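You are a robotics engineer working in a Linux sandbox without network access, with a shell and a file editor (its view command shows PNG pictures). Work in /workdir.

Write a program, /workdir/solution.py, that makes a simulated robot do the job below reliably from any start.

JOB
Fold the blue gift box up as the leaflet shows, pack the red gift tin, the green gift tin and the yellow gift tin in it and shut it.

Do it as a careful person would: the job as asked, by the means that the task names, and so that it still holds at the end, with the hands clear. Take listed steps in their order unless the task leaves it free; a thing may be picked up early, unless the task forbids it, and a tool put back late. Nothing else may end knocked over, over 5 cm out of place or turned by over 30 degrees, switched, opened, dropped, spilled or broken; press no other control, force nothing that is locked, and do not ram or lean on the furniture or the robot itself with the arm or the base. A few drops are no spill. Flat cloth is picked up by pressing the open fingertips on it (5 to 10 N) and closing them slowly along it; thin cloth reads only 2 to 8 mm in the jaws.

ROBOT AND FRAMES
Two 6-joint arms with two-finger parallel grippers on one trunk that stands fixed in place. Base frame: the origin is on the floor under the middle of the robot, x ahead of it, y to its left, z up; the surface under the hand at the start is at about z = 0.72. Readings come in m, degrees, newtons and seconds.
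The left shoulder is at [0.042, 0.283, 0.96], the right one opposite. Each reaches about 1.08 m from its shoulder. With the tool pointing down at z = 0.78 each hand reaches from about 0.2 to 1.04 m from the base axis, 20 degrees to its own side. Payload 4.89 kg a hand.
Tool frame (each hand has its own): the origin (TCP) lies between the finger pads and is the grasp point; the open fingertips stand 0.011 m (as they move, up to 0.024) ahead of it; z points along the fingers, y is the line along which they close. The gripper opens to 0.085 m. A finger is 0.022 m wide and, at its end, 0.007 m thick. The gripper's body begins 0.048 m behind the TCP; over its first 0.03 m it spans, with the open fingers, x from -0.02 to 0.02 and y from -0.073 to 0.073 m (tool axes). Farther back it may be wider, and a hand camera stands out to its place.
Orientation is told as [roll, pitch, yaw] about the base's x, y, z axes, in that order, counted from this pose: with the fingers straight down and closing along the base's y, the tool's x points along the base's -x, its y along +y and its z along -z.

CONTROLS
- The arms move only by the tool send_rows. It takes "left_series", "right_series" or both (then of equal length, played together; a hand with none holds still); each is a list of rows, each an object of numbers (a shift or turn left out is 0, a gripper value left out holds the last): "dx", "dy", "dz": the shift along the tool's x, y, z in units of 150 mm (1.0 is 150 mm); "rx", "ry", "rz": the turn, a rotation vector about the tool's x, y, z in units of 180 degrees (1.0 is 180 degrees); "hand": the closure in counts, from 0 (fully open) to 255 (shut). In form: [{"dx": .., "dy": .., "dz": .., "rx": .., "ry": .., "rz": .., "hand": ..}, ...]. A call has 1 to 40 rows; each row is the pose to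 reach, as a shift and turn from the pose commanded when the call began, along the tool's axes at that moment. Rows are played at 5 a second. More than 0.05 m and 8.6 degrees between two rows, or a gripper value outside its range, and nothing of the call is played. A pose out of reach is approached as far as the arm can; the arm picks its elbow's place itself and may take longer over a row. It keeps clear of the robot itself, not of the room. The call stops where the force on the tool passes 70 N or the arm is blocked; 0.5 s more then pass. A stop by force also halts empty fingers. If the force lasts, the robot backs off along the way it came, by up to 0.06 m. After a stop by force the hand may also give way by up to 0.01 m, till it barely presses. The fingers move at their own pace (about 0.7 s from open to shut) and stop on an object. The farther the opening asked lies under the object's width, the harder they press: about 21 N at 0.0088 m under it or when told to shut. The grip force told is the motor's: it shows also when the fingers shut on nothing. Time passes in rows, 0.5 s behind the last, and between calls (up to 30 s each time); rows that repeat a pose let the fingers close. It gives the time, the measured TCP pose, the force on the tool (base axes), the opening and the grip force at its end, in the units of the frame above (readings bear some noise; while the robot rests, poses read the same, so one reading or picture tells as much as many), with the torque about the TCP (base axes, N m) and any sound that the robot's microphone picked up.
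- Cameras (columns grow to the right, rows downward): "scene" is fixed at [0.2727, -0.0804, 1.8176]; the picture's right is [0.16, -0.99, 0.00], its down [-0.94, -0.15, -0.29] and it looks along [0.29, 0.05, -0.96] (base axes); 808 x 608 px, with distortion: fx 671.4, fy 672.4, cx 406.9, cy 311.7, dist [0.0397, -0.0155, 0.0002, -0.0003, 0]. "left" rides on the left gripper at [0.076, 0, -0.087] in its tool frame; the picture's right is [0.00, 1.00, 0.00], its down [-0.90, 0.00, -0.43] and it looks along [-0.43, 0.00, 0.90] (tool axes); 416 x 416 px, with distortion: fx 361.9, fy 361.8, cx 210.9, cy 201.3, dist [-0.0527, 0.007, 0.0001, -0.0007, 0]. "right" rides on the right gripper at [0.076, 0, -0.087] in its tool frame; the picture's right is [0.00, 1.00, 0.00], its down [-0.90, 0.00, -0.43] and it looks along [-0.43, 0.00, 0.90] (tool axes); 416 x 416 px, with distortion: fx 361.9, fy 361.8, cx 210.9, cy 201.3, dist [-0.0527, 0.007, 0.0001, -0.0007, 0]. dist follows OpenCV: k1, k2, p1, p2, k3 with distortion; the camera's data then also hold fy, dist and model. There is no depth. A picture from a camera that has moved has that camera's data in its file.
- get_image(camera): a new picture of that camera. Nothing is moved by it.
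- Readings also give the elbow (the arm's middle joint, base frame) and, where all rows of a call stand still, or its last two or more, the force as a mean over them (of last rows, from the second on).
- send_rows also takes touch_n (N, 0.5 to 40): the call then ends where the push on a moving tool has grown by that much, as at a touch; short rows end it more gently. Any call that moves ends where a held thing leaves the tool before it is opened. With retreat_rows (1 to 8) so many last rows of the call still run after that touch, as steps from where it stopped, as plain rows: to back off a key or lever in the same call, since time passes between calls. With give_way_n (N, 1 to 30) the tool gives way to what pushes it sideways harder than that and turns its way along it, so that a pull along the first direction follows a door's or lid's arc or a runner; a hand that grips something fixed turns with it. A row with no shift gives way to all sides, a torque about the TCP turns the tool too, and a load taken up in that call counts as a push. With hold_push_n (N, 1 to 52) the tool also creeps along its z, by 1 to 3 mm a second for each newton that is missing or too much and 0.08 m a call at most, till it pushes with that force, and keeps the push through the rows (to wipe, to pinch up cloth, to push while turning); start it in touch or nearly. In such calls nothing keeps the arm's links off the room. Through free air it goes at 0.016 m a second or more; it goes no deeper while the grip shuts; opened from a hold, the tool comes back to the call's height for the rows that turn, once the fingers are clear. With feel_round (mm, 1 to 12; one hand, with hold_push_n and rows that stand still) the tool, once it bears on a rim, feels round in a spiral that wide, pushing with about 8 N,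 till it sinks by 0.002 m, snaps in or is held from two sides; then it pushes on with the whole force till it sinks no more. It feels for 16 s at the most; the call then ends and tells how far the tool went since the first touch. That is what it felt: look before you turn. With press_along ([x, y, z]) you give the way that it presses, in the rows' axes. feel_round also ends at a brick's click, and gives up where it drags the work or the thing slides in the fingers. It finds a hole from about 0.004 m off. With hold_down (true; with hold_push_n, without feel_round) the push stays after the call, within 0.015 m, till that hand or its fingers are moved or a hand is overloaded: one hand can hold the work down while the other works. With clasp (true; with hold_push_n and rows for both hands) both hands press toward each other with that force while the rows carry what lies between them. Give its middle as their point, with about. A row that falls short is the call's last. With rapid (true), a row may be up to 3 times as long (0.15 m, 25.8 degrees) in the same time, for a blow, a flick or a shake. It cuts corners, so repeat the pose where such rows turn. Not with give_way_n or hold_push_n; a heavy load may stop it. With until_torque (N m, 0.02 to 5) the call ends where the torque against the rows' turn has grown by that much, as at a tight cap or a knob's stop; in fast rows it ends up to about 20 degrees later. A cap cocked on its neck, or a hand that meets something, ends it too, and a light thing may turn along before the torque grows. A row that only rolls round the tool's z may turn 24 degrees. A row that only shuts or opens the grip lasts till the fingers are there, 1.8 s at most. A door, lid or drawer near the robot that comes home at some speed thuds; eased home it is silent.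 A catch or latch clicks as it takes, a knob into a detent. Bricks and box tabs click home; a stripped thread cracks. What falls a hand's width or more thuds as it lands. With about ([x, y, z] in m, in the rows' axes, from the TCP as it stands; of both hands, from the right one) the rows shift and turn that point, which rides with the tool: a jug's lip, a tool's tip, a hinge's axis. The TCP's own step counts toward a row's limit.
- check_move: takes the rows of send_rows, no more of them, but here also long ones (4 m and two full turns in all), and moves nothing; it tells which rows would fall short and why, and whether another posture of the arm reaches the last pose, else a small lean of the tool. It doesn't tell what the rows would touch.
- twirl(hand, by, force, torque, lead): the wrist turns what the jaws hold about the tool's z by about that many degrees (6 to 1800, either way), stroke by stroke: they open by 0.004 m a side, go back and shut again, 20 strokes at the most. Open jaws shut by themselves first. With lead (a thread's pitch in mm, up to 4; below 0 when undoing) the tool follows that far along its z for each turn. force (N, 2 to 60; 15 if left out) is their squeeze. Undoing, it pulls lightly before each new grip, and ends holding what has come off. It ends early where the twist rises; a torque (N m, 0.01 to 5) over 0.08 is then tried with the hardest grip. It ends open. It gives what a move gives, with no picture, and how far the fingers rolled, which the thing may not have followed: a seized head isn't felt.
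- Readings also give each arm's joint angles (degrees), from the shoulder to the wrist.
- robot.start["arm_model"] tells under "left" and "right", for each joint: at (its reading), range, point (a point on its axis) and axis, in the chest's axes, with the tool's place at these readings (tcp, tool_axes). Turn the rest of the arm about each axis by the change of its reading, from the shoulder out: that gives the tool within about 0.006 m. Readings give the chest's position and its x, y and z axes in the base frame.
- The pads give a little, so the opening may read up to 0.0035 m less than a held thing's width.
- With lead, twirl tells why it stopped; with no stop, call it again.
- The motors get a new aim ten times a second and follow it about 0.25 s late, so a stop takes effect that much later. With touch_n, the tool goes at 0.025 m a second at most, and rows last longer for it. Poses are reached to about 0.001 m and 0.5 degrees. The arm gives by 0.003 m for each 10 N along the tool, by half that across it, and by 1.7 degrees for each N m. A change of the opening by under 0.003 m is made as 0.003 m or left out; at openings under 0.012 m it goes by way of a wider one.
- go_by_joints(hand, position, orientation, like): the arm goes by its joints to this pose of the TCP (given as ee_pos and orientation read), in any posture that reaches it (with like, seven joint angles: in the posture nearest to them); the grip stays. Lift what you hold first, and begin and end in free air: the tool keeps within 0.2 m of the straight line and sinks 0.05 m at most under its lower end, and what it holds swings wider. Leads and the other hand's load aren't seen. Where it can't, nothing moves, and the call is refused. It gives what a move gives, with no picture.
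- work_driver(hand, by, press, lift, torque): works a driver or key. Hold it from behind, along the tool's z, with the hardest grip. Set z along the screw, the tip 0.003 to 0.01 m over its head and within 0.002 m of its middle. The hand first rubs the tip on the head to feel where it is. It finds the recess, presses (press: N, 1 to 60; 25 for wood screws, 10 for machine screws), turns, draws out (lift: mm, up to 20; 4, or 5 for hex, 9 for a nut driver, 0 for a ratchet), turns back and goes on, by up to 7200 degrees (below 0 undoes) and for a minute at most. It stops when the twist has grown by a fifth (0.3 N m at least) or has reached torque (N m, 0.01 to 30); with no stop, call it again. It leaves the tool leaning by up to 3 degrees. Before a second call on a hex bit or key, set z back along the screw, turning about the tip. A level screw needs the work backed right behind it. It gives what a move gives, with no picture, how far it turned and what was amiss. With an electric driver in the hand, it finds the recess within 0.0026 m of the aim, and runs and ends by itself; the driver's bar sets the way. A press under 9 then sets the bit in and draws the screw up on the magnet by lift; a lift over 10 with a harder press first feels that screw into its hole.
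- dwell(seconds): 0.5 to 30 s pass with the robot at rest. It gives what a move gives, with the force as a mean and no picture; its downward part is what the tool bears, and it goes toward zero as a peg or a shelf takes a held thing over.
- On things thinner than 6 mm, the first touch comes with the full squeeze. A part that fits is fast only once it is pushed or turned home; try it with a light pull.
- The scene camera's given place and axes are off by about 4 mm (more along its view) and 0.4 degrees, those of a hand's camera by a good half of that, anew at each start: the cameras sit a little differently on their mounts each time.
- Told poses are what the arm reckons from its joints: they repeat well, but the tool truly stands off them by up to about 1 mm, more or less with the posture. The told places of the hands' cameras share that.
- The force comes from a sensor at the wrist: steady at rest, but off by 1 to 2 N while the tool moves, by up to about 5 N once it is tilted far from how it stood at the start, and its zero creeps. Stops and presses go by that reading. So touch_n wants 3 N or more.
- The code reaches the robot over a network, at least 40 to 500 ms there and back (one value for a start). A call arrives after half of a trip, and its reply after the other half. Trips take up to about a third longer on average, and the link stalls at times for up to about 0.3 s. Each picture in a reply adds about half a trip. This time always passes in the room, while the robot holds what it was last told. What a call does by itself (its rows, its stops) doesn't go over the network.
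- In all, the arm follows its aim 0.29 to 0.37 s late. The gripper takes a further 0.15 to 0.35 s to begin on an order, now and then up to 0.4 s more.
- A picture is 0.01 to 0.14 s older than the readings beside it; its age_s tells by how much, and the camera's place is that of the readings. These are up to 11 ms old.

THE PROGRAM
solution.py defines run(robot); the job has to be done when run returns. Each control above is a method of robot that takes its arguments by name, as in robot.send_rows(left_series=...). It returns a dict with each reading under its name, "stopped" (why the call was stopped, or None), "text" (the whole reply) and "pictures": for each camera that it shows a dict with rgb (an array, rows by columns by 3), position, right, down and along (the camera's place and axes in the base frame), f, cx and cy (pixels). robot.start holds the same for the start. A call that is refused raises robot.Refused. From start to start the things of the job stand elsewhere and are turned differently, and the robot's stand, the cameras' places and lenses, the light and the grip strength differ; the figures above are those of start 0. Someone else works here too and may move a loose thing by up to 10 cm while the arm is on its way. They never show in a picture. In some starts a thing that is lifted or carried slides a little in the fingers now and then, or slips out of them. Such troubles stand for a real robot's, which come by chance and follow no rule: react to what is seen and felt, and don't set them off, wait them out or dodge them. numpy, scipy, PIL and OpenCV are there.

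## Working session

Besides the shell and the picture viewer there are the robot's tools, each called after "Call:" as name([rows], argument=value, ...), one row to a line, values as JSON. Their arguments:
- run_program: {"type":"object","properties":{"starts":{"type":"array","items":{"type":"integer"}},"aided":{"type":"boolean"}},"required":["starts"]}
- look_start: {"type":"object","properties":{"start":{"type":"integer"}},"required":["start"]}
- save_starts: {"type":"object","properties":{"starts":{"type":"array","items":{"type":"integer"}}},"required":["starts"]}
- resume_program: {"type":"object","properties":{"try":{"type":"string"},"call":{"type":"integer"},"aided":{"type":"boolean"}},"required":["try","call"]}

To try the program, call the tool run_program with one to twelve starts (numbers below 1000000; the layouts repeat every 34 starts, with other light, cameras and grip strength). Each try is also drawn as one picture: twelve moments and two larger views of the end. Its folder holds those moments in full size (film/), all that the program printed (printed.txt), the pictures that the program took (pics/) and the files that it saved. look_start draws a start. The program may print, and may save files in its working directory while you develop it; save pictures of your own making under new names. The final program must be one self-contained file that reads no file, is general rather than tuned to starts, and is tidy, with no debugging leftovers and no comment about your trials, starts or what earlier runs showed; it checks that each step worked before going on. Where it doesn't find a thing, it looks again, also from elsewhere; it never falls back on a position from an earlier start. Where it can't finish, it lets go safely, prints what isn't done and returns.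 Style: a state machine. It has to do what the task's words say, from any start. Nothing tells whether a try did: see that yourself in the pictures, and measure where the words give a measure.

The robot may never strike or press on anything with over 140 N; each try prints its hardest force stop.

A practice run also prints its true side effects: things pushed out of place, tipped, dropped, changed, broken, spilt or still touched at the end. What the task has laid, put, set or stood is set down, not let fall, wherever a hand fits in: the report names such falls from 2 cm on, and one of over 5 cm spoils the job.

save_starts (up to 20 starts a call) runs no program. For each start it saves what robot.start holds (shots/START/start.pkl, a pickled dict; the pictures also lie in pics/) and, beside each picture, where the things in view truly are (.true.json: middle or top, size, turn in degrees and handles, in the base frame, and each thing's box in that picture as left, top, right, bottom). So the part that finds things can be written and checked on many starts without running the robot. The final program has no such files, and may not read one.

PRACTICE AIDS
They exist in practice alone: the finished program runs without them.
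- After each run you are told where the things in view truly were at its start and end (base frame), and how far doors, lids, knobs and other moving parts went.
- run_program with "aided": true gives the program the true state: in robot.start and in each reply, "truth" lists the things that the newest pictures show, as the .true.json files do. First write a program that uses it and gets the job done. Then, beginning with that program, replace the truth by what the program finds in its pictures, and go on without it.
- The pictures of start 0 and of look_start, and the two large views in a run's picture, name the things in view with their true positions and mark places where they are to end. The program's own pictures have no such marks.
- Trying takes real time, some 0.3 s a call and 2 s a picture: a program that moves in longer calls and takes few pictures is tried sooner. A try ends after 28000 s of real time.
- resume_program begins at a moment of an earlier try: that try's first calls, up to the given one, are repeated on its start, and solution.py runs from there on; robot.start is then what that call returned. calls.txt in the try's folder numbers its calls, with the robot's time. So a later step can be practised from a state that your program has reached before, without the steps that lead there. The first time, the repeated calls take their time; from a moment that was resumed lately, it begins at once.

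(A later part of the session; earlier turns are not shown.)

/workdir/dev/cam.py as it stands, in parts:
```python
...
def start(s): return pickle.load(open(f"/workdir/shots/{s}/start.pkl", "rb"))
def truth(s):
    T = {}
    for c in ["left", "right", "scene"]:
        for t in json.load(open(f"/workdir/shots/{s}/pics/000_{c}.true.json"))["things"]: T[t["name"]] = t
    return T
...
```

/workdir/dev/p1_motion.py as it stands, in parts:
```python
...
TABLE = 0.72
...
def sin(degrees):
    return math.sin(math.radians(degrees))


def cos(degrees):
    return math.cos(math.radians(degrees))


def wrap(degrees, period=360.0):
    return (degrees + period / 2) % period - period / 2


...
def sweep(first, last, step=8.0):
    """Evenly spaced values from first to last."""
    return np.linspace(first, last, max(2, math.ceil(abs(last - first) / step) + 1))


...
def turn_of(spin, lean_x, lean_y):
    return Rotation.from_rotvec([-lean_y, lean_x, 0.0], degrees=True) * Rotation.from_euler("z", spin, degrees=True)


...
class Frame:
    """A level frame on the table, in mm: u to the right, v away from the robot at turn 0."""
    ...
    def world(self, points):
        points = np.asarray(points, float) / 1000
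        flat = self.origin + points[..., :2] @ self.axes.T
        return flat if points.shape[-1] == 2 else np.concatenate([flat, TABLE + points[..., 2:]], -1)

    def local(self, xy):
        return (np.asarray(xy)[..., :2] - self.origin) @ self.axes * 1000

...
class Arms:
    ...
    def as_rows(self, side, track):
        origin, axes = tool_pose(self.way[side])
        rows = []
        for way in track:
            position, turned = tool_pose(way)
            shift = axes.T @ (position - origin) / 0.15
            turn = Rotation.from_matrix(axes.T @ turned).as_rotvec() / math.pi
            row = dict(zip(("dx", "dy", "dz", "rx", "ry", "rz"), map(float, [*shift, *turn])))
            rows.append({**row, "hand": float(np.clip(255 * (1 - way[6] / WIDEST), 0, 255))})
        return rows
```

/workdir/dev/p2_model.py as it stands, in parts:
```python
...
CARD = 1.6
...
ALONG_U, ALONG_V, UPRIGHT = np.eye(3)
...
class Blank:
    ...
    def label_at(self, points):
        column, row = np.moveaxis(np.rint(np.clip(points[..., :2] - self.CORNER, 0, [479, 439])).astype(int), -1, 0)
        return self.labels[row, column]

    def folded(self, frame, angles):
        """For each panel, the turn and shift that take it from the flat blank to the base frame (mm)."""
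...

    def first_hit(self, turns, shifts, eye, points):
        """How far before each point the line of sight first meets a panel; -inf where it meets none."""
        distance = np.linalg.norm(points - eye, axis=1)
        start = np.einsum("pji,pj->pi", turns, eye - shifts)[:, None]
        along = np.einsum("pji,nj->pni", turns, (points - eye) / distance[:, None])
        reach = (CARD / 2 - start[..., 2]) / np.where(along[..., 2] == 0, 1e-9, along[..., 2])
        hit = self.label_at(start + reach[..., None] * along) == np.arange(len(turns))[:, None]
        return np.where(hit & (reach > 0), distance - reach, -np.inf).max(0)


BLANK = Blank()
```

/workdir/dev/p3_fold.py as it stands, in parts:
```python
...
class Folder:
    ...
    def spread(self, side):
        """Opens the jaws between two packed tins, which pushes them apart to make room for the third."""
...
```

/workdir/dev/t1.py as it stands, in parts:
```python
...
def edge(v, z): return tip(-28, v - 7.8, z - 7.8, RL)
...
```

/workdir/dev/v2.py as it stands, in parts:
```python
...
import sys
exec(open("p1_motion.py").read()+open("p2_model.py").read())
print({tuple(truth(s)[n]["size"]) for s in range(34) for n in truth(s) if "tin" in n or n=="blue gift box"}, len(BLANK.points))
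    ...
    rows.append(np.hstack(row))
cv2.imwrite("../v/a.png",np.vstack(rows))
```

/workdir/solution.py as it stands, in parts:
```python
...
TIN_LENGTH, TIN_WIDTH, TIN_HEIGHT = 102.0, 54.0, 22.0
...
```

View /workdir/v/a.png

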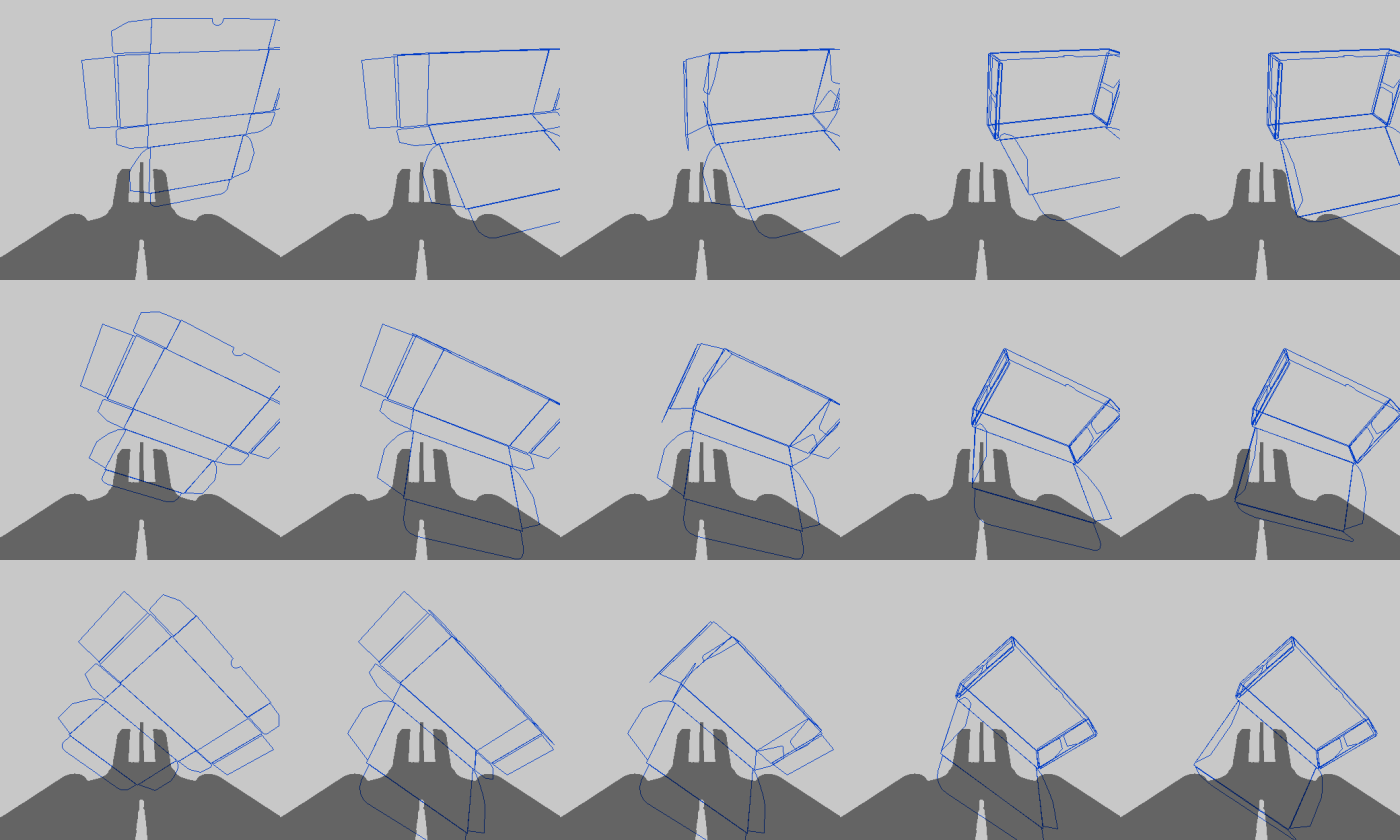

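```bash
cd /workdir/dev; cat > p4_eyes.py <<'EOF'


# ---------------------------------------------------------------- seeing
# What is known of the box is a dict: "x", "y" (mm) and "turn" of its frame, the angle of each crease by its
# panel's name, and under (camera, 0 to 5) the small error of each camera's mount (mm, degrees).

CAMERAS = ("scene", "left", "right")
MOUNT_SPREAD = {(camera, index): size * (1.0 if camera == "scene" else 0.55)
                for camera in CAMERAS for index, size in enumerate((3, 3, 5, 0.35, 0.35, 0.35))}
POSE_SPREAD = {"x": 30, "y": 30, "turn": 10}
HUES = {"red": (335, 378), "green": (85, 180), "yellow": (33, 62)}


def frame_of(known):
    return Frame(known["x"] / 1000, known["y"] / 1000, known["turn"])


class Picture:
    """A camera's picture, with its colours scaled so that the table is white."""

    def __init__(self, camera, data):
        self.camera, self.data = camera, data
        rgb = cv2.GaussianBlur(np.float32(data["rgb"]), (0, 0), 0.6)
        dimmest = rgb.min(2)
        self.rgb = rgb / np.median(rgb[dimmest > 0.8 * np.percentile(dimmest, 92)], axis=0)
        red, _, blue = cv2.split(self.rgb)
        self.pale = (red - 0.6 * blue) / 0.4            # 1 on the table and on cut edges, below 0 on blue card
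        self.hue, self.saturation, self.value = cv2.split(cv2.cvtColor(self.rgb, cv2.COLOR_RGB2HSV))
        self.blue = (red < 0.65 * blue) & (red < 0.5) & (blue > 0.12)
        self.bare = (self.saturation < 0.17) & (self.value > 0.55)

    def pose(self, known):
        mount = np.array([known.get((self.camera, index), 0.0) for index in range(6)])
        axes = np.array([self.data[name] for name in ("right", "down", "along")], float)
        return 1000 * np.array(self.data["position"]) + mount[:3] @ axes, cv2.Rodrigues(np.radians(mount[3:]))[0] @ axes

    def project(self, known, points):
        """Pixels of points in the base frame (mm)."""
        eye, axes = self.pose(known)
        x, y, depth = np.moveaxis((points - eye) @ axes.T, -1, 0)
        x, y = x / np.maximum(depth, 1), y / np.maximum(depth, 1)
        k1, k2, p1, p2, k3 = self.data.get("dist", [0] * 5)
        r2 = np.minimum(x * x + y * y, 1.5)
        radial = 1 + r2 * (k1 + r2 * (k2 + r2 * k3))
        x, y = x * radial + 2 * p1 * x * y + p2 * (r2 + 2 * x * x), y * radial + p1 * (r2 + 2 * y * y) + 2 * p2 * x * y
        return np.stack([self.data["f"] * x + self.data["cx"], self.data.get("fy", self.data["f"]) * y + self.data["cy"]], -1)

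    def on_level(self, known, pixels, height=0.0):
        """Roughly where the lines of sight through pixels meet a level above the table (mm)."""
        eye, axes = self.pose(known)
        rays = (np.asarray(pixels) - (self.data["cx"], self.data["cy"])) / self.data["f"] @ axes[:2] + axes[2]
        return eye[:2] + rays[..., :2] * (1000 * TABLE + height - eye[2]) / np.minimum(rays[..., 2:], -1e-3)

    def sample(self, layer, pixels, outside=np.nan):
        pixels = np.float32(pixels)
        return cv2.remap(np.float32(layer), pixels[..., 0], pixels[..., 1], cv2.INTER_LINEAR, borderValue=outside)

    def from_above(self, known, layer, points, outside=np.nan):
        """A layer's values at a grid of points (m) on the table."""
        points = np.pad(points, ((0, 0), (0, 0), (0, 1)), constant_values=TABLE)
        return self.sample(layer, self.project(known, points * 1000), outside)

    def edges(self, known, chosen):
        """Of the chosen outline points, those in view at which the blue has to end: their indices, their places on
        the card's near face when flat, their pixels and the outward direction in the picture."""
        turns, shifts = BLANK.folded(frame_of(known), known)
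        eye, index = self.pose(known)[0], np.flatnonzero(chosen)
        facing = np.sign(np.einsum("pi,pi->p", turns[..., 2], eye - shifts))
        flat = BLANK.points[index] + np.outer(facing[BLANK.owners[index]], UPRIGHT * CARD / 2)
        normal = BLANK.normals[index]
        point, beyond, along = (BLANK.placed(turns, shifts, index, flat + step)
                                for step in (0, 4 * normal, np.cross(normal, UPRIGHT)))
        pixel = self.project(known, point)
        outward = (self.project(known, along) - pixel) @ [[0, 1], [-1, 0]]
        outward *= np.sign(np.sum(outward * (self.project(known, beyond) - pixel), 1))[:, None]
        outward /= np.linalg.norm(outward, axis=1, keepdims=True) + 1e-9
        seen = ((BLANK.first_hit(turns, shifts, eye, point) < 3)
                & (BLANK.cut[index] | np.isinf(BLANK.first_hit(turns, shifts, eye, beyond)))
                & np.all((pixel > 3) & (pixel < np.array(self.pale.shape[::-1]) - 4), 1))
        return index[seen], flat[seen], pixel[seen], outward[seen]

    def find_edges(self, pixel, outward, reach):
        """Looks along each direction for where the blue ends: how far off that is (pixels), and how clearly."""
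        if not len(pixel):
            return np.zeros(0), np.zeros(0)
        steps = np.arange(-reach - 1.5, reach + 1.75, 0.5)
        pale = np.minimum(self.sample(self.pale, pixel[:, None] + steps[:, None] * outward[:, None]), 1.0)
        rise = np.nan_to_num((pale[:, 4:] - pale[:, :-4]) * (np.minimum(pale[:, :-4], np.roll(pale, 1, 1)[:, :-4]) < 0.15))
        steps = steps[2:-2]
        best = np.argmax(rise * np.exp(-0.5 * (steps / (0.8 * reach)) ** 2), 1)
        weight = np.maximum(rise, 0) ** 2 * (np.abs(steps - steps[best, None]) <= 1) + 1e-12
        return weight @ steps / weight.sum(1), np.clip(rise[np.arange(len(best)), best] / 0.25 - 0.6, 0, 1)


def fit_box(pictures, known, spread, reaches=(9, 6, 4, 2.5, 2)):
    """Fits the figures named in spread to the edges in the pictures."""
    names, sigma = list(spread), np.array(list(spread.values()), float)
    prior = np.array([0.0 if name in MOUNT_SPREAD else known.get(name, 0.0) for name in names])
    values = np.array([known.get(name, 0.0) for name in names], float)

    def misfit(trial):
        trial = {**known, **dict(zip(names, trial))}
        placing = BLANK.folded(frame_of(trial), trial)
        return np.concatenate([np.sum((picture.project(trial, BLANK.placed(*placing, index, flat)) - pixel) * outward, 1)
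                               for picture, (index, flat, pixel, outward) in zip(pictures, edges)])

    for reach in reaches:
        edges = [picture.edges(known, BLANK.owners >= 0) for picture in pictures]
        off, clear = np.concatenate([picture.find_edges(*edge[2:], reach) for picture, edge in zip(pictures, edges)], 1)
        slopes = np.transpose([misfit(values + step) / 0.05 for step in 0.05 * np.eye(len(names))])
        change = np.zeros(len(names))
        for scale in (reach, reach / 2, reach / 4, reach / 4):
            weighted = slopes.T * clear / (1 + ((slopes @ change - off) / scale) ** 2) ** 2
            change = np.linalg.solve(weighted @ slopes + np.diag(sigma ** -2), weighted @ off + (prior - values) / sigma ** 2)
        values += change
        known = {**known, **dict(zip(names, values))}
    return known


def support(pictures, known, panels=None, reach=1.5):
    """How many outline points of these panels show as edges, and how many are in view."""
    chosen = np.isin(BLANK.owners, [index for index, name in enumerate(BLANK.panels) if name in (panels or BLANK.panels)])
    off, clear = np.concatenate([picture.find_edges(*picture.edges(known, chosen)[2:], reach) for picture in pictures], 1)
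    return np.sum(clear / (1 + (off / reach) ** 2)), len(clear)


def search_box(pictures, known, table, shift, turn):
    """The pose, within that far of the known one, at which the card covers the most blue and the least table."""
    turns, shifts = BLANK.folded(Frame(0, 0, 0), known)
    index = np.flatnonzero(BLANK.label_at(BLANK.points - 8 * BLANK.normals) == BLANK.owners)[::6]
    card = BLANK.placed(turns, shifts, index, (BLANK.points - 8 * BLANK.normals)[index])
    layers = []
    for picture in pictures:
        u, v = table.local(picture.on_level(known, np.indices(picture.blue.shape).T[..., ::-1]) / 1000).T
        layers.append(cv2.GaussianBlur(np.float32(picture.blue & (v > 0) & (abs(u) < 500)) - picture.bare, (0, 0), 2))
    for shift_step, turn_step in ((20, 9), (6, 2.5)):
        xs, ys = (sweep(known[name] - shift, known[name] + shift, shift_step) for name in "xy")
        places = np.array([(x, y, 0) for x in xs for y in ys])
        angles = sweep(known["turn"] - turn, known["turn"] + turn, turn_step)
        scores = [sum(picture.sample(layer, picture.project(known, places[:, None] + turn_of(angle, 0, 0).apply(card)), 0).sum(1)
                      for picture, layer in zip(pictures, layers)) for angle in angles]
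        row, column = np.unravel_index(np.argmax(scores), np.shape(scores))
        known = {**known, "x": places[column, 0], "y": places[column, 1], "turn": wrap(angles[row])}
        shift, turn = 24, 10
    return known


def find_table(pictures, known, table, reach):
    """The frame on the table's near edge, sought within reach (mm) of the given one."""
    vs = np.arange(-reach, reach + 1.0)
    grid = np.stack(np.meshgrid(np.arange(-480, 480.0, 6), vs), -1)
    found = []
    for picture in pictures:
        best = 0, None
        for turn in table.turn + np.arange(-3, 3.1, 0.5):
            turned = Frame(*table.origin, turn)
            bare = np.clip(picture.from_above(known, picture.pale, turned.world(grid)), 0.3, 0.9)
            rise = np.nansum(np.maximum(bare[4:] - bare[:-4], 0), 1)
            if rise.max() > best[0]:
                peak = rise > 0.85 * rise.max()
                peak &= abs(np.arange(len(rise)) - np.argmax(rise)) < 4
                best = rise.max(), Frame(*turned.world((0, vs[2:-2][peak].mean())), turn)
        found += [best[1]] * int(best[0] > 6)
    return found
EOF
python - <<'EOF'
s=open("p2_model.py").read()
s=s.replace("    def first_hit",'''    def placed(self, turns, shifts, index, points):
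        """Where points come to lie that belong with these outline points."""
        return np.einsum("nij,nj->ni", turns[self.owners[index]], points) + shifts[self.owners[index]]

    def first_hit''')
open("p2_model.py","w").write(s)
EOF
cat > vlib.py <<'EOF'
from cam import *
import sys, time, glob, os
exec(open("p1_motion.py").read()+open("p2_model.py").read()+open("p4_eyes.py").read())
def draw(p,known,scale=1.0,reach=2):
    im=cv2.resize(p.data["rgb"][...,::-1].copy(),None,fx=scale,fy=scale,interpolation=cv2.INTER_CUBIC); i,f,px,o=p.edges(known,BLANK.owners>=0); off,cl=p.find_edges(px,o,reach)
    for q,c in zip(px,cl): cv2.circle(im,tuple(np.int32(((q+.5)*scale-.5)*8)),8,(0,255,0) if c>.5 else (0,0,255),-1,cv2.LINE_AA,3)
    return im
def sheet(ims,cols,out="../v/a.png"):
    h=max(i.shape[0] for i in ims); w=max(i.shape[1] for i in ims); ims=[np.pad(i,((0,h-i.shape[0]),(0,w-i.shape[1]),(0,0))) for i in ims]; ims+=[ims[0]*0]*(-len(ims)%cols)
    cv2.imwrite(out,np.vstack([np.hstack(ims[i:i+cols]) for i in range(0,len(ims),cols)]))
EOF
cat > v3.py <<'EOF'
from vlib import *
for s in range(34):
    st=start(s); P=[Picture(c,st["pictures"][c]) for c in CAMERAS]; b=truth(s)["blue gift box"]; t0=time.time()
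    tb=find_table(P[:1],{},Frame(0.55,0,0),200); t1=time.time()
    k=search_box(P,dict(x=tb[0].origin[0]*1000+200,y=0,turn=0),tb[0],300,180); t2=time.time()
    err=lambda k:(round(k["x"]-b["centre"][0]*1000,1),round(k["y"]-b["centre"][1]*1000,1),round(wrap(k["turn"]-90-b["yaw"]),1))
    k2=fit_box(P,k,{**POSE_SPREAD,**MOUNT_SPREAD},(12,9,6,4,2.5,2)); t3=time.time()
    T=find_table(P,k2,tb[0],25)
    print(s,[(round(t.origin[0]*1000),float(t.turn)) for t in tb+T],*map(float,err(k)),"|",*map(float,err(k2)),np.round(support(P,k2)),np.round([t1-t0,t2-t1,t3-t2],1))
EOF
python v3.py
```

```text
0 [(449, -0.5), (448, 0.0)] -4.0 1.0 -2.5 | -1.7 0.9 -0.5 [410. 509.] [0.  0.6 0.1]
1 [(555, 0.5), (548, 0.0), (548, 0.0), (550, 0.0)] -0.5 -5.0 -0.5 | -1.7 -1.7 -0.3 [548. 664.] [0.  0.6 0.1]
2 [(451, 0.0), (448, 0.0)] 20.0 -103.0 -109.0 | 17.9 -103.0 -108.6 [ 48. 513.] [0.  0.6 0.1]
3 [(496, 0.0), (499, 0.0)] -3.5 0.0 -0.5 | -1.1 0.4 -0.3 [431. 503.] [0.  0.7 0.1]
4 [(499, 0.0), (498, 0.0), (499, 0.0)] 1.0 2.0 -0.5 | -0.5 -0.1 -0.3 [346. 566.] [0.  0.7 0.1]
5 [(554, 0.5), (548, 0.0)] 0.3 -1.0 -0.5 | -1.3 -0.6 0.4 [473. 559.] [0.  0.6 0.1]
6 [(454, 0.0), (448, 0.0)] 4.5 -3.0 -1.0 | -0.9 0.1 0.5 [468. 555.] [0.  0.6 0.1]
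7 [(501, 0.5), (499, 0.0), (503, -0.5)] -2.0 4.0 0.0 | -0.9 0.7 -0.5 [344. 536.] [0.  0.6 0.1]
8 [(544, 0.0), (551, 0.0), (553, 0.0), (551, 0.0)] -4.5 -2.0 -0.5 | 1.5 -2.4 -0.2 [488. 576.] [0.  0.6 0.1]
9 [(502, 0.0), (499, 0.0), (500, 0.0)] 2.5 2.0 1.0 | -0.2 2.1 0.0 [514. 656.] [0.  0.6 0.1]
10 [(448, 0.0), (450, 0.0), (450, 0.0)] 0.0 1.0 1.0 | 0.3 0.3 0.2 [485. 593.] [0.  0.5 0.1]
11 [(506, 0.0), (497, 0.0), (494, 0.0)] 91.5 30.0 -121.0 | 88.8 25.4 -121.3 [ 67. 624.] [0.  0.6 0.1]
12 [(452, -0.5), (445, 0.0)] 2.0 -5.0 -1.0 | -2.1 1.1 -0.2 [381. 438.] [0.  0.6 0.1]
13 [(552, 0.0), (560, 0.0), (548, 0.0), (548, 0.0)] 59.5 -87.0 -111.0 | 67.7 -88.2 -110.4 [ 57. 597.] [0.  0.7 0.1]
14 [(500, 0.0), (500, 0.0), (500, 0.0), (499, 0.0)] 2.5 3.0 0.0 | -0.4 -1.1 -0.5 [536. 641.] [0.  0.6 0.1]
15 [(549, 0.0), (550, 0.0), (550, 0.0), (551, 0.0)] -3.0 0.0 -0.5 | 0.3 0.2 -0.0 [379. 502.] [0.  0.6 0.1]
16 [(545, 0.5), (550, 0.0), (549, 0.0), (550, 0.0)] -5.9 5.0 -1.5 | 0.5 2.1 -0.4 [515. 690.] [0.  0.7 0.1]
17 [(400, 0.5), (398, 0.5)] -1.0 4.0 0.5 | -1.1 -0.2 0.6 [583. 684.] [0.  0.7 0.1]
18 [(446, 0.5), (449, 0.0), (452, 0.5)] -2.0 4.0 -1.0 | -0.1 0.7 -0.0 [514. 596.] [0.  0.7 0.1]
19 [(554, -0.5), (549, 0.0), (548, 0.0)] 3.8 4.0 -1.5 | -0.0 -0.8 -0.3 [498. 600.] [0.1 0.7 0.1]
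20 [(496, 0.0), (499, 0.0)] -2.5 0.0 0.0 | -1.2 1.3 0.4 [450. 530.] [0.  0.7 0.1]
21 [(548, 0.5), (552, 0.0), (553, 0.0), (554, 0.0)] -1.4 -3.0 0.5 | 3.1 -0.4 -0.2 [554. 671.] [0.  0.7 0.1]
22 [(495, 0.0), (498, 0.0), (496, -0.5)] -1.5 -3.0 -1.5 | -0.4 -3.7 -0.3 [470. 599.] [0.  0.6 0.1]
23 [(450, 0.0), (442, 0.0)] 8.5 2.0 1.5 | -1.0 -1.7 0.2 [482. 621.] [0.  0.6 0.1]
24 [(594, 0.0), (598, 0.0), (598, 0.0), (590, 1.0)] -1.0 -4.0 0.0 | -2.2 -0.4 -0.6 [426. 616.] [0.  0.6 0.1]
25 [(556, 0.0), (550, 0.0), (550, 0.0), (550, 0.0)] 5.5 5.0 1.0 | 0.8 1.6 0.0 [537. 659.] [0.  0.6 0.1]
26 [(503, 0.0), (500, 0.0), (499, 0.0)] -1.5 4.0 0.0 | -0.1 2.0 -0.3 [613. 712.] [0.  0.7 0.1]
27 [(495, 0.0), (498, 0.0), (501, 0.0)] -1.0 -5.0 -1.5 | 1.3 -0.5 0.0 [372. 570.] [0.  0.6 0.1]
28 [(555, 0.5), (548, 0.0), (550, 0.5)] 0.5 0.0 1.5 | -1.9 1.6 0.1 [459. 535.] [0.  0.6 0.1]
29 [(496, 0.0), (500, 0.0), (499, 0.0)] -0.5 -2.0 1.0 | -0.0 0.8 -0.4 [561. 657.] [0.  0.7 0.1]
30 [(450, 0.0), (447, 0.0)] 2.5 -1.0 0.5 | -3.5 1.3 -0.3 [497. 566.] [0.  0.7 0.1]
31 [(554, 0.0), (550, 0.0), (550, -0.5)] -0.5 1.0 -0.5 | 0.3 -0.1 -0.6 [512. 616.] [0.  0.7 0.1]
32 [(600, 0.5), (598, 0.5), (598, 0.0), (598, 0.0)] 2.5 -104.0 -105.5 | 7.7 -100.4 -106.7 [ 55. 602.] [0.  0.7 0.1]
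33 [(503, 0.0), (498, 0.0), (499, 0.0)] -2.5 2.0 -0.5 | -0.8 0.2 -0.3 [569. 693.] [0.  0.6 0.1]
```

```bash
cd /workdir/dev; python - <<'EOF'
s=open("p4_eyes.py").read()
old=s[s.index("def search_box"):s.index("def find_table")]
new='''def search_box(pictures, known, table, shift, turn):
    """The pose, within that far of the known one, at which the card covers the most blue and the least table."""
    inside = BLANK.points - 10 * BLANK.normals
    index = np.flatnonzero(BLANK.label_at(inside) == BLANK.owners)[::6]
    card = BLANK.placed(*BLANK.folded(Frame(0, 0, 0), known), index, inside[index])
    layers = []
    for picture in pictures:
        u, v = table.local(picture.on_level(known, np.indices(picture.blue.shape)[::-1].transpose(1, 2, 0)) / 1000).transpose(2, 0, 1)
        layers.append(cv2.GaussianBlur(np.float32(picture.blue & (v > 0) & (abs(u) < 500)) - picture.bare, (0, 0), 2))
    for shift_step, turn_step in ((14, 6), (5, 2)):
        xs, ys = (sweep(known[name] - shift, known[name] + shift, shift_step) for name in "xy")
        places = np.array([(x, y, 0) for x in xs for y in ys])
        angles = sweep(known["turn"] - turn, known["turn"] + turn, turn_step)
        scores = [sum(picture.sample(layer, picture.project(known, places[:, None] + turn_of(angle, 0, 0).apply(card)), 0).sum(1)
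                      for picture, layer in zip(pictures, layers)) for angle in angles]
        row, column = np.unravel_index(np.argmax(scores), np.shape(scores))
        known = {**known, "x": places[column, 0], "y": places[column, 1], "turn": wrap(angles[row])}
        if turn > 90: DBG.append((np.max(scores), np.max(np.array(scores)[abs(wrap(angles-angles[row]))>30])))
        shift, turn = 20, 8
    return known


'''
s=s.replace(old,new); open("p4_eyes.py","w").write(s)
EOF
cat > v3.py <<'EOF'
from vlib import *
DBG=[]
for s in range(34):
    st=start(s); P=[Picture(c,st["pictures"][c]) for c in CAMERAS]; b=truth(s)["blue gift box"]; t0=time.time()
    tb=find_table(P[:1],{},Frame(0.55,0,0),200); t1=time.time()
    k=search_box(P,dict(x=tb[0].origin[0]*1000+200,y=0,turn=0),tb[0],300,180); t2=time.time()
    err=lambda k:(round(k["x"]-b["centre"][0]*1000,1),round(k["y"]-b["centre"][1]*1000,1),round(wrap(k["turn"]-90-b["yaw"]),1))
    print(s,np.int32(err(k)),np.int32(DBG[-1]),end="; ")
print(t2-t1)
EOF
python v3.py
```

```text
Traceback (most recent call last):
  File "/workdir/dev/v3.py", line 6, in <module>
    k=search_box(P,dict(x=tb[0].origin[0]*1000+200,y=0,turn=0),tb[0],300,180); t2=time.time()
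  File "<string>", line 432, in search_box
NameError: name 'DBG' is not defined
```

```bash
cd /workdir/dev; sed -i 's/^exec(/DBG=[]\nexec(/' vlib.py; sed -i '/^DBG=\[\]/d' v3.py; python v3.py
```

```text
0 [-3 -3  0] [210 186]; 1 [-1 -5  0] [286 244]; 2 [-2 -2  1] [163 161]; 3 [-3 -2 -1] [219 197]; 4 [3 1 0] [217 176]; 5 [1 0 0] [224 184]; 6 [0 0 0] [257 224]; 7 [1 3 0] [216 177]; 8 [-2 -4  1] [209 173]; 9 [1 0 0] [280 246]; 10 [-1  5  0] [251 226]; 11 [ 0 -4  0] [228 215]; 12 [ 2 -4  0] [206 189]; 13 [ 3 -1  0] [229 229]; 14 [1 3 0] [296 238]; 15 [3 0 1] [213 181]; 16 [ 0  7 -1] [316 272]; 17 [0 1 0] [305 247]; 18 [1 0 1] [262 233]; 19 [3 0 0] [267 251]; 20 [0 3 1] [254 228]; 21 [ 1 -2  0] [314 262]; 22 [ 0 -3  0] [276 229]; 23 [4 0 1] [266 223]; 24 [-3 -1  0] [252 197]; 25 [8 5 0] [305 264]; 26 [ 0  4 -1] [325 288]; 27 [ 0 -5  0] [162 134]; 28 [0 2 1] [219 195]; 29 [-4  0  0] [290 263]; 30 [0 1 0] [253 211]; 31 [ 1  1 -1] [246 202]; 32 [ 0 -4  1] [218 212]; 33 [1 4 0] [311 271]; 1.8287301063537598
```

```bash
cd /workdir/dev; python - <<'EOF'
s=open("p4_eyes.py").read()
old=s[s.index("def search_box"):s.index("def find_table")]
new='''def search_box(pictures, known, table, shift, turn):
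    """Poses, within that far of the known one, at which the card covers much blue and little table."""
    inside = BLANK.points - 10 * BLANK.normals
    index = np.flatnonzero(BLANK.label_at(inside) == BLANK.owners)[::6]
    card = BLANK.placed(*BLANK.folded(Frame(0, 0, 0), known), index, inside[index])
    layers = []
    for picture in pictures:
        pixels = np.moveaxis(np.indices(picture.blue.shape)[::-1], 0, -1)
        u, v = np.moveaxis(table.local(picture.on_level(known, pixels) / 1000), -1, 0)
        layers.append(cv2.GaussianBlur(np.float32(picture.blue & (v > 0) & (abs(u) < 500)) - picture.bare, (0, 0), 2))

    def best_by_angle(middle, shift, shift_step, turn, turn_step):
        xs, ys = (sweep(middle[name] - shift, middle[name] + shift, shift_step) for name in "xy")
        places = np.array([(x, y, 0) for x in xs for y in ys])
        found = []
        for angle in sweep(middle["turn"] - turn, middle["turn"] + turn, turn_step):
            points = places[:, None] + turn_of(angle, 0, 0).apply(card)
            score = sum(picture.sample(layer, picture.project(known, points), 0).sum(1) for picture, layer in zip(pictures, layers))
            found.append((score.max(), dict(zip(POSE_SPREAD, (*places[score.argmax(), :2], wrap(angle))))))
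        return [pose for _, pose in sorted(found, key=lambda pair: -pair[0])]

    poses = []
    for pose in best_by_angle(known, shift, 14, turn, 6):
        if len(poses) < 4 and all(abs(wrap(pose["turn"] - other["turn"])) > 20 for other in poses):
            poses.append(best_by_angle(pose, 20, 5, 8, 2)[0])
    return [{**known, **pose} for pose in poses]


'''
s=s.replace(old,new)
s+='''

def tin_outline():
    half_u, half_v = TIN_WIDTH / 2 - TIN_CORNER, TIN_LENGTH / 2 - TIN_CORNER
    corners = [arc((u * half_u, v * half_v), TIN_CORNER, first, first + 90)
               for (u, v), first in zip([(1, 1), (-1, 1), (-1, -1), (1, -1)], (0, 90, 180, 270))]
    return np.array([(u, v, z) for corner in corners for u, v in corner for z in (0, TIN_HEIGHT)])


def tin_pixels(picture, colour):
    """The largest patch of a tin's colour, with its gold rim."""
    def hued(first, last):
        return ((picture.hue - first) % 360 < last - first) & (picture.saturation > 0.2) & (picture.value > 0.12)

    own = np.uint8(hued(*HUES[colour]))
    if colour == "yellow":
        own = cv2.morphologyEx(own * (picture.saturation > 0.45), cv2.MORPH_OPEN, np.ones((3, 3)))
    count, labels, stats, _ = cv2.connectedComponentsWithStats(cv2.morphologyEx(own, cv2.MORPH_CLOSE, np.ones((7, 7))))
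    if count < 2:
        return np.zeros_like(own)
    patch = np.uint8(labels == 1 + np.argmax(stats[1:, cv2.CC_STAT_AREA]))
    rim = 1 + 2 * round(math.sqrt(patch.sum()) / 28 + 0.3)
    return patch | cv2.dilate(patch, np.ones((rim, rim))) & hued(-25, 62)


def fit_tin(picture, known, colour):
    """The frame of a tin that lies flat, with v along it, and how badly its outline fits (mm); None if not in view."""
    pixels = np.argwhere(tin_pixels(picture, colour))[:, ::-1]
    if len(pixels) < 120:
        return None
    ways = np.array([(cos(angle), sin(angle)) for angle in range(0, 360, 10)]).T
    extents, outline = (pixels @ ways).max(0), tin_outline()
    middle = picture.on_level(known, pixels.mean(0), TIN_HEIGHT)
    scale = np.linalg.norm([*middle, 1000 * TABLE] - picture.pose(known)[0]) / picture.data["f"]

    def misfit(pose):
        points = Frame(pose[0] / 1000, pose[1] / 1000, pose[2]).world(outline) * 1000
        return ((picture.project(known, points) @ ways).max(0) - extents) * scale

    fit = min((optimize.least_squares(misfit, (*middle, turn), loss="soft_l1") for turn in (0, 60, 120)), key=lambda fit: fit.cost)
    if 0: DBG.append(fit.fun)
    return Frame(*fit.x[:2] / 1000, wrap(fit.x[2], 180)), float(np.sqrt(np.mean(fit.fun ** 2)))
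'''
open("p4_eyes.py","w").write(s.replace("if 0: ",""))
EOF
cat > v3.py <<'EOF'
from vlib import *
ims=[]
for s in range(34):
    st=start(s); P=[Picture(c,st["pictures"][c]) for c in CAMERAS]; T=truth(s); b=T["blue gift box"]
    tb=find_table(P[:1],{},Frame(0.55,0,0),200)
    ks=[fit_box(P,k,{**POSE_SPREAD,**MOUNT_SPREAD},(12,9,6,4,2.5,2)) for k in search_box(P,dict(x=tb[0].origin[0]*1000+200,y=0,turn=0),tb[0],300,180)]
    ks.sort(key=lambda k:-support(P,k)[0]); k=ks[0]
    err=lambda k:(round(k["x"]-b["centre"][0]*1000,1),round(k["y"]-b["centre"][1]*1000,1),round(wrap(k["turn"]-90-b["yaw"]),1))
    o=[]
    for c in HUES:
        t=T.get(c+" gift tin")
        for p in P:
            r=fit_tin(p,k,c)
            if r and t:
                e=np.hypot(*(r[0].origin-t["centre"][:2]))*1000; o.append(f"{c[0]}{p.camera[0]}:{e:.0f},{abs(wrap(r[0].turn-t['yaw'],180)):.0f}/{r[1]:.1f}")
                if r[1]<6 and len(ims)<48 and (p.camera!="scene" or r[1]>1.8):
                    m=tin_pixels(p,c); x,y=np.int32(np.argwhere(m).mean(0)[::-1]); im=p.data["rgb"][...,::-1].copy(); h=85 if p.camera!="scene" else 45
                    im=cv2.resize(im,None,fx=2,fy=2,interpolation=cv2.INTER_CUBIC); cv2.polylines(im,[cv2.convexHull(np.int32(p.project(k,r[0].world(tin_outline())*1000)*2+.5))],True,(255,0,255),1)
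                    ims.append(cv2.resize(cv2.getRectSubPix(im,(h*4,h*4),(2.*x,2.*y)),(180,180),interpolation=cv2.INTER_AREA))
    print(s,np.int32(err(k)),[int(support(P,k)[0]) for k in ks[:2]]," ".join(o))
sheet(ims,8)
EOF
python v3.py
```

```text
0 [-1  0  0] [409, 65] rs:1,0/0.8 rr:9,22/8.0 gs:4,1/16.5 gr:1,1/7.6 ys:2,0/0.7 yl:2,0/0.8
1 [-1 -1  0] [547, 71] rs:2,1/0.5 rr:2,1/0.6 gs:3,4/3.4 gr:3,5/4.9 ys:3,0/0.6 yl:13,65/39.0
2 [0 1 0] [320, 54] rs:2,1/1.5 rr:1,1/0.9 gs:2,9/14.7 gr:93,10/34.1 ys:6,1/11.5 yl:2,0/0.4
3 [-1  0  0] [431, 52] rs:32,62/19.2 rr:3,1/0.5 gs:1,1/2.9 gr:48,54/29.3 ys:7,2/7.4 yl:1,0/0.4
4 [0 0 0] [345, 191] rs:4,0/0.9 rl:705,60/50.5 rr:1,0/0.5 gs:3,7/4.9 gr:2,1/2.6 ys:1,0/0.8 yl:18,43/19.8
5 [-1  0  0] [473, 71] rs:2,0/0.5 rr:1,0/2.0 gs:5,2/9.3 gr:0,0/1.0 ys:1,0/0.8 yl:2,0/0.4
6 [0 0 0] [467, 60] rs:0,0/0.7 rr:2,1/1.5 gs:9,25/26.8 gr:2,1/1.9 ys:4,6/4.5 yl:1,2/3.5
7 [0 0 0] [344, 233] rs:0,1/0.8 rl:453,42/22.1 rr:1,1/0.6 gs:2,2/3.0 gr:22,32/19.3 ys:6,3/8.9 yl:2,1/0.5
8 [ 1 -2  0] [488, 288] rs:3,4/3.0 rl:458,20/40.7 rr:3,0/0.6 gs:4,1/3.0 gr:5,2/2.2 ys:3,0/0.6 yl:3,1/0.3
9 [0 2 0] [514, 75] rs:7,19/6.7 rr:1,0/0.5 gs:6,23/18.7 gr:2,1/0.6 ys:3,0/0.7 yl:5,4/10.5
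10 [0 0 0] [484, 62] rs:20,17/19.9 rr:1,0/0.5 gs:19,4/16.7 gr:0,0/1.0 ys:1,1/1.4 yl:1,0/0.6
11 [ 0 -1  0] [442, 65] rs:5,1/5.5 rr:3,0/0.5 gs:8,19/8.9 gr:14,25/19.4 ys:1,0/0.5 yl:2,1/0.4
12 [-2  1  0] [380, 66] rs:2,2/1.3 rr:74,57/43.0 gs:3,5/3.6 gr:5,1/3.8 ys:2,1/1.1 yl:31,44/19.1
13 [-1 -1  0] [470, 52] rs:21,60/16.5 rr:2,0/0.6 gs:3,1/2.9 gr:2,2/2.4 ys:3,4/8.1 yl:2,1/3.4
14 [ 0 -1  0] [536, 64] rs:1,4/2.4 rr:1,0/0.4 gs:3,2/2.9 gr:9,14/36.4 ys:21,1/13.8 yl:1,1/0.7
15 [0 0 0] [378, 58] rs:1,0/0.4 rl:439,26/38.7 rr:2,0/0.5 gs:4,2/3.6 gr:2,16/20.9 ys:1,0/0.5 yl:0,1/0.7
16 [0 2 0] [514, 66] rs:3,0/0.7 rr:20,68/20.7 gs:19,7/17.4 gr:1,6/4.8 ys:2,0/0.5
17 [-1  0  0] [582, 87] rs:1,0/0.6 rl:519,33/43.0 rr:2,1/0.4 gs:3,0/3.0 gr:1,1/5.4 ys:2,0/1.0 yl:18,76/20.1
18 [0 0 0] [514, 67] rs:1,1/0.4 rl:702,56/31.4 rr:1,0/0.5 gs:1,1/3.0 gr:3,0/1.9 ys:10,38/10.0 yl:1,1/0.8
19 [0 0 0] [497, 68] rs:3,1/0.6 rl:754,88/32.6 rr:2,0/0.4 gs:3,1/3.3 gr:2,2/13.9 ys:30,52/16.6 yl:21,54/32.0
20 [-1  1  0] [450, 69] rs:2,0/0.5 rl:394,51/32.2 rr:2,1/0.5 gs:2,1/2.6 gr:1,1/2.1 ys:6,4/10.0 yl:1,2/1.6
21 [3 0 0] [553, 72] rs:27,51/10.4 rl:422,62/41.2 rr:3,0/0.6 gs:27,54/20.2 gr:4,8/15.3 ys:29,63/24.2 yl:3,0/0.4
22 [ 0 -3  0] [469, 67] rs:6,0/0.9 rl:758,78/38.9 rr:4,0/0.4 gs:20,86/20.4 gr:5,1/2.3 ys:1,1/0.9 yl:45,79/40.0
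23 [-1 -1  0] [482, 76] rs:2,1/2.1 rr:1,0/0.6 gs:0,5/2.9 gr:13,30/19.5 ys:1,1/0.4 yl:1,0/0.5
24 [-2  0  0] [425, 229] rs:2,0/0.7 rr:2,0/0.9 gs:2,2/2.8 gr:1,4/3.0 ys:8,17/5.8 yl:2,1/0.5
25 [0 1 0] [536, 61] rs:0,2/2.0 rr:2,0/0.7 gs:1,1/3.3 gr:14,25/39.7 ys:56,58/27.1 yl:5,36/27.1
26 [0 1 0] [612, 89] rs:3,0/0.4 rr:2,0/0.4 gs:3,0/2.0 gr:2,1/2.8 ys:1,1/3.8 yl:3,1/1.2
27 [1 0 0] [372, 69] rs:1,0/0.9 rr:2,0/0.4 gs:6,14/9.2 gr:12,27/38.1 ys:11,30/6.8 yl:2,0/0.3
28 [-1  1  0] [459, 66] rs:0,1/0.7 rr:2,0/0.5 gs:2,0/2.8 gr:3,0/11.3 ys:5,1/1.4 yl:4,0/2.8
29 [0 0 0] [561, 76] rl:458,11/44.1 rr:1,1/0.4 gs:0,3/2.9 gr:0,5/2.9 ys:7,7/22.0 yl:10,16/14.3
30 [-3  1  0] [497, 73] rs:3,0/0.5 rl:744,70/45.6 rr:3,0/0.4 gs:19,41/19.9 gr:2,2/2.6 ys:13,1/13.6 yl:2,1/3.8
31 [0 0 0] [512, 66] rs:0,1/0.5 rr:2,0/1.8 gs:1,0/2.7 gr:2,5/2.9 ys:2,1/0.6 yl:5,8/7.6
32 [ 0 -2  0] [391, 85] rs:3,0/0.5 rl:453,2/43.7 rr:3,0/0.4 gs:3,1/3.0 ys:2,1/0.6 yl:2,0/0.4
33 [0 0 0] [568, 66] rs:1,0/1.3 rr:1,0/0.5 gs:3,9/5.9 gr:1,1/2.3 ys:33,76/20.2 yl:1,0/3.6
```

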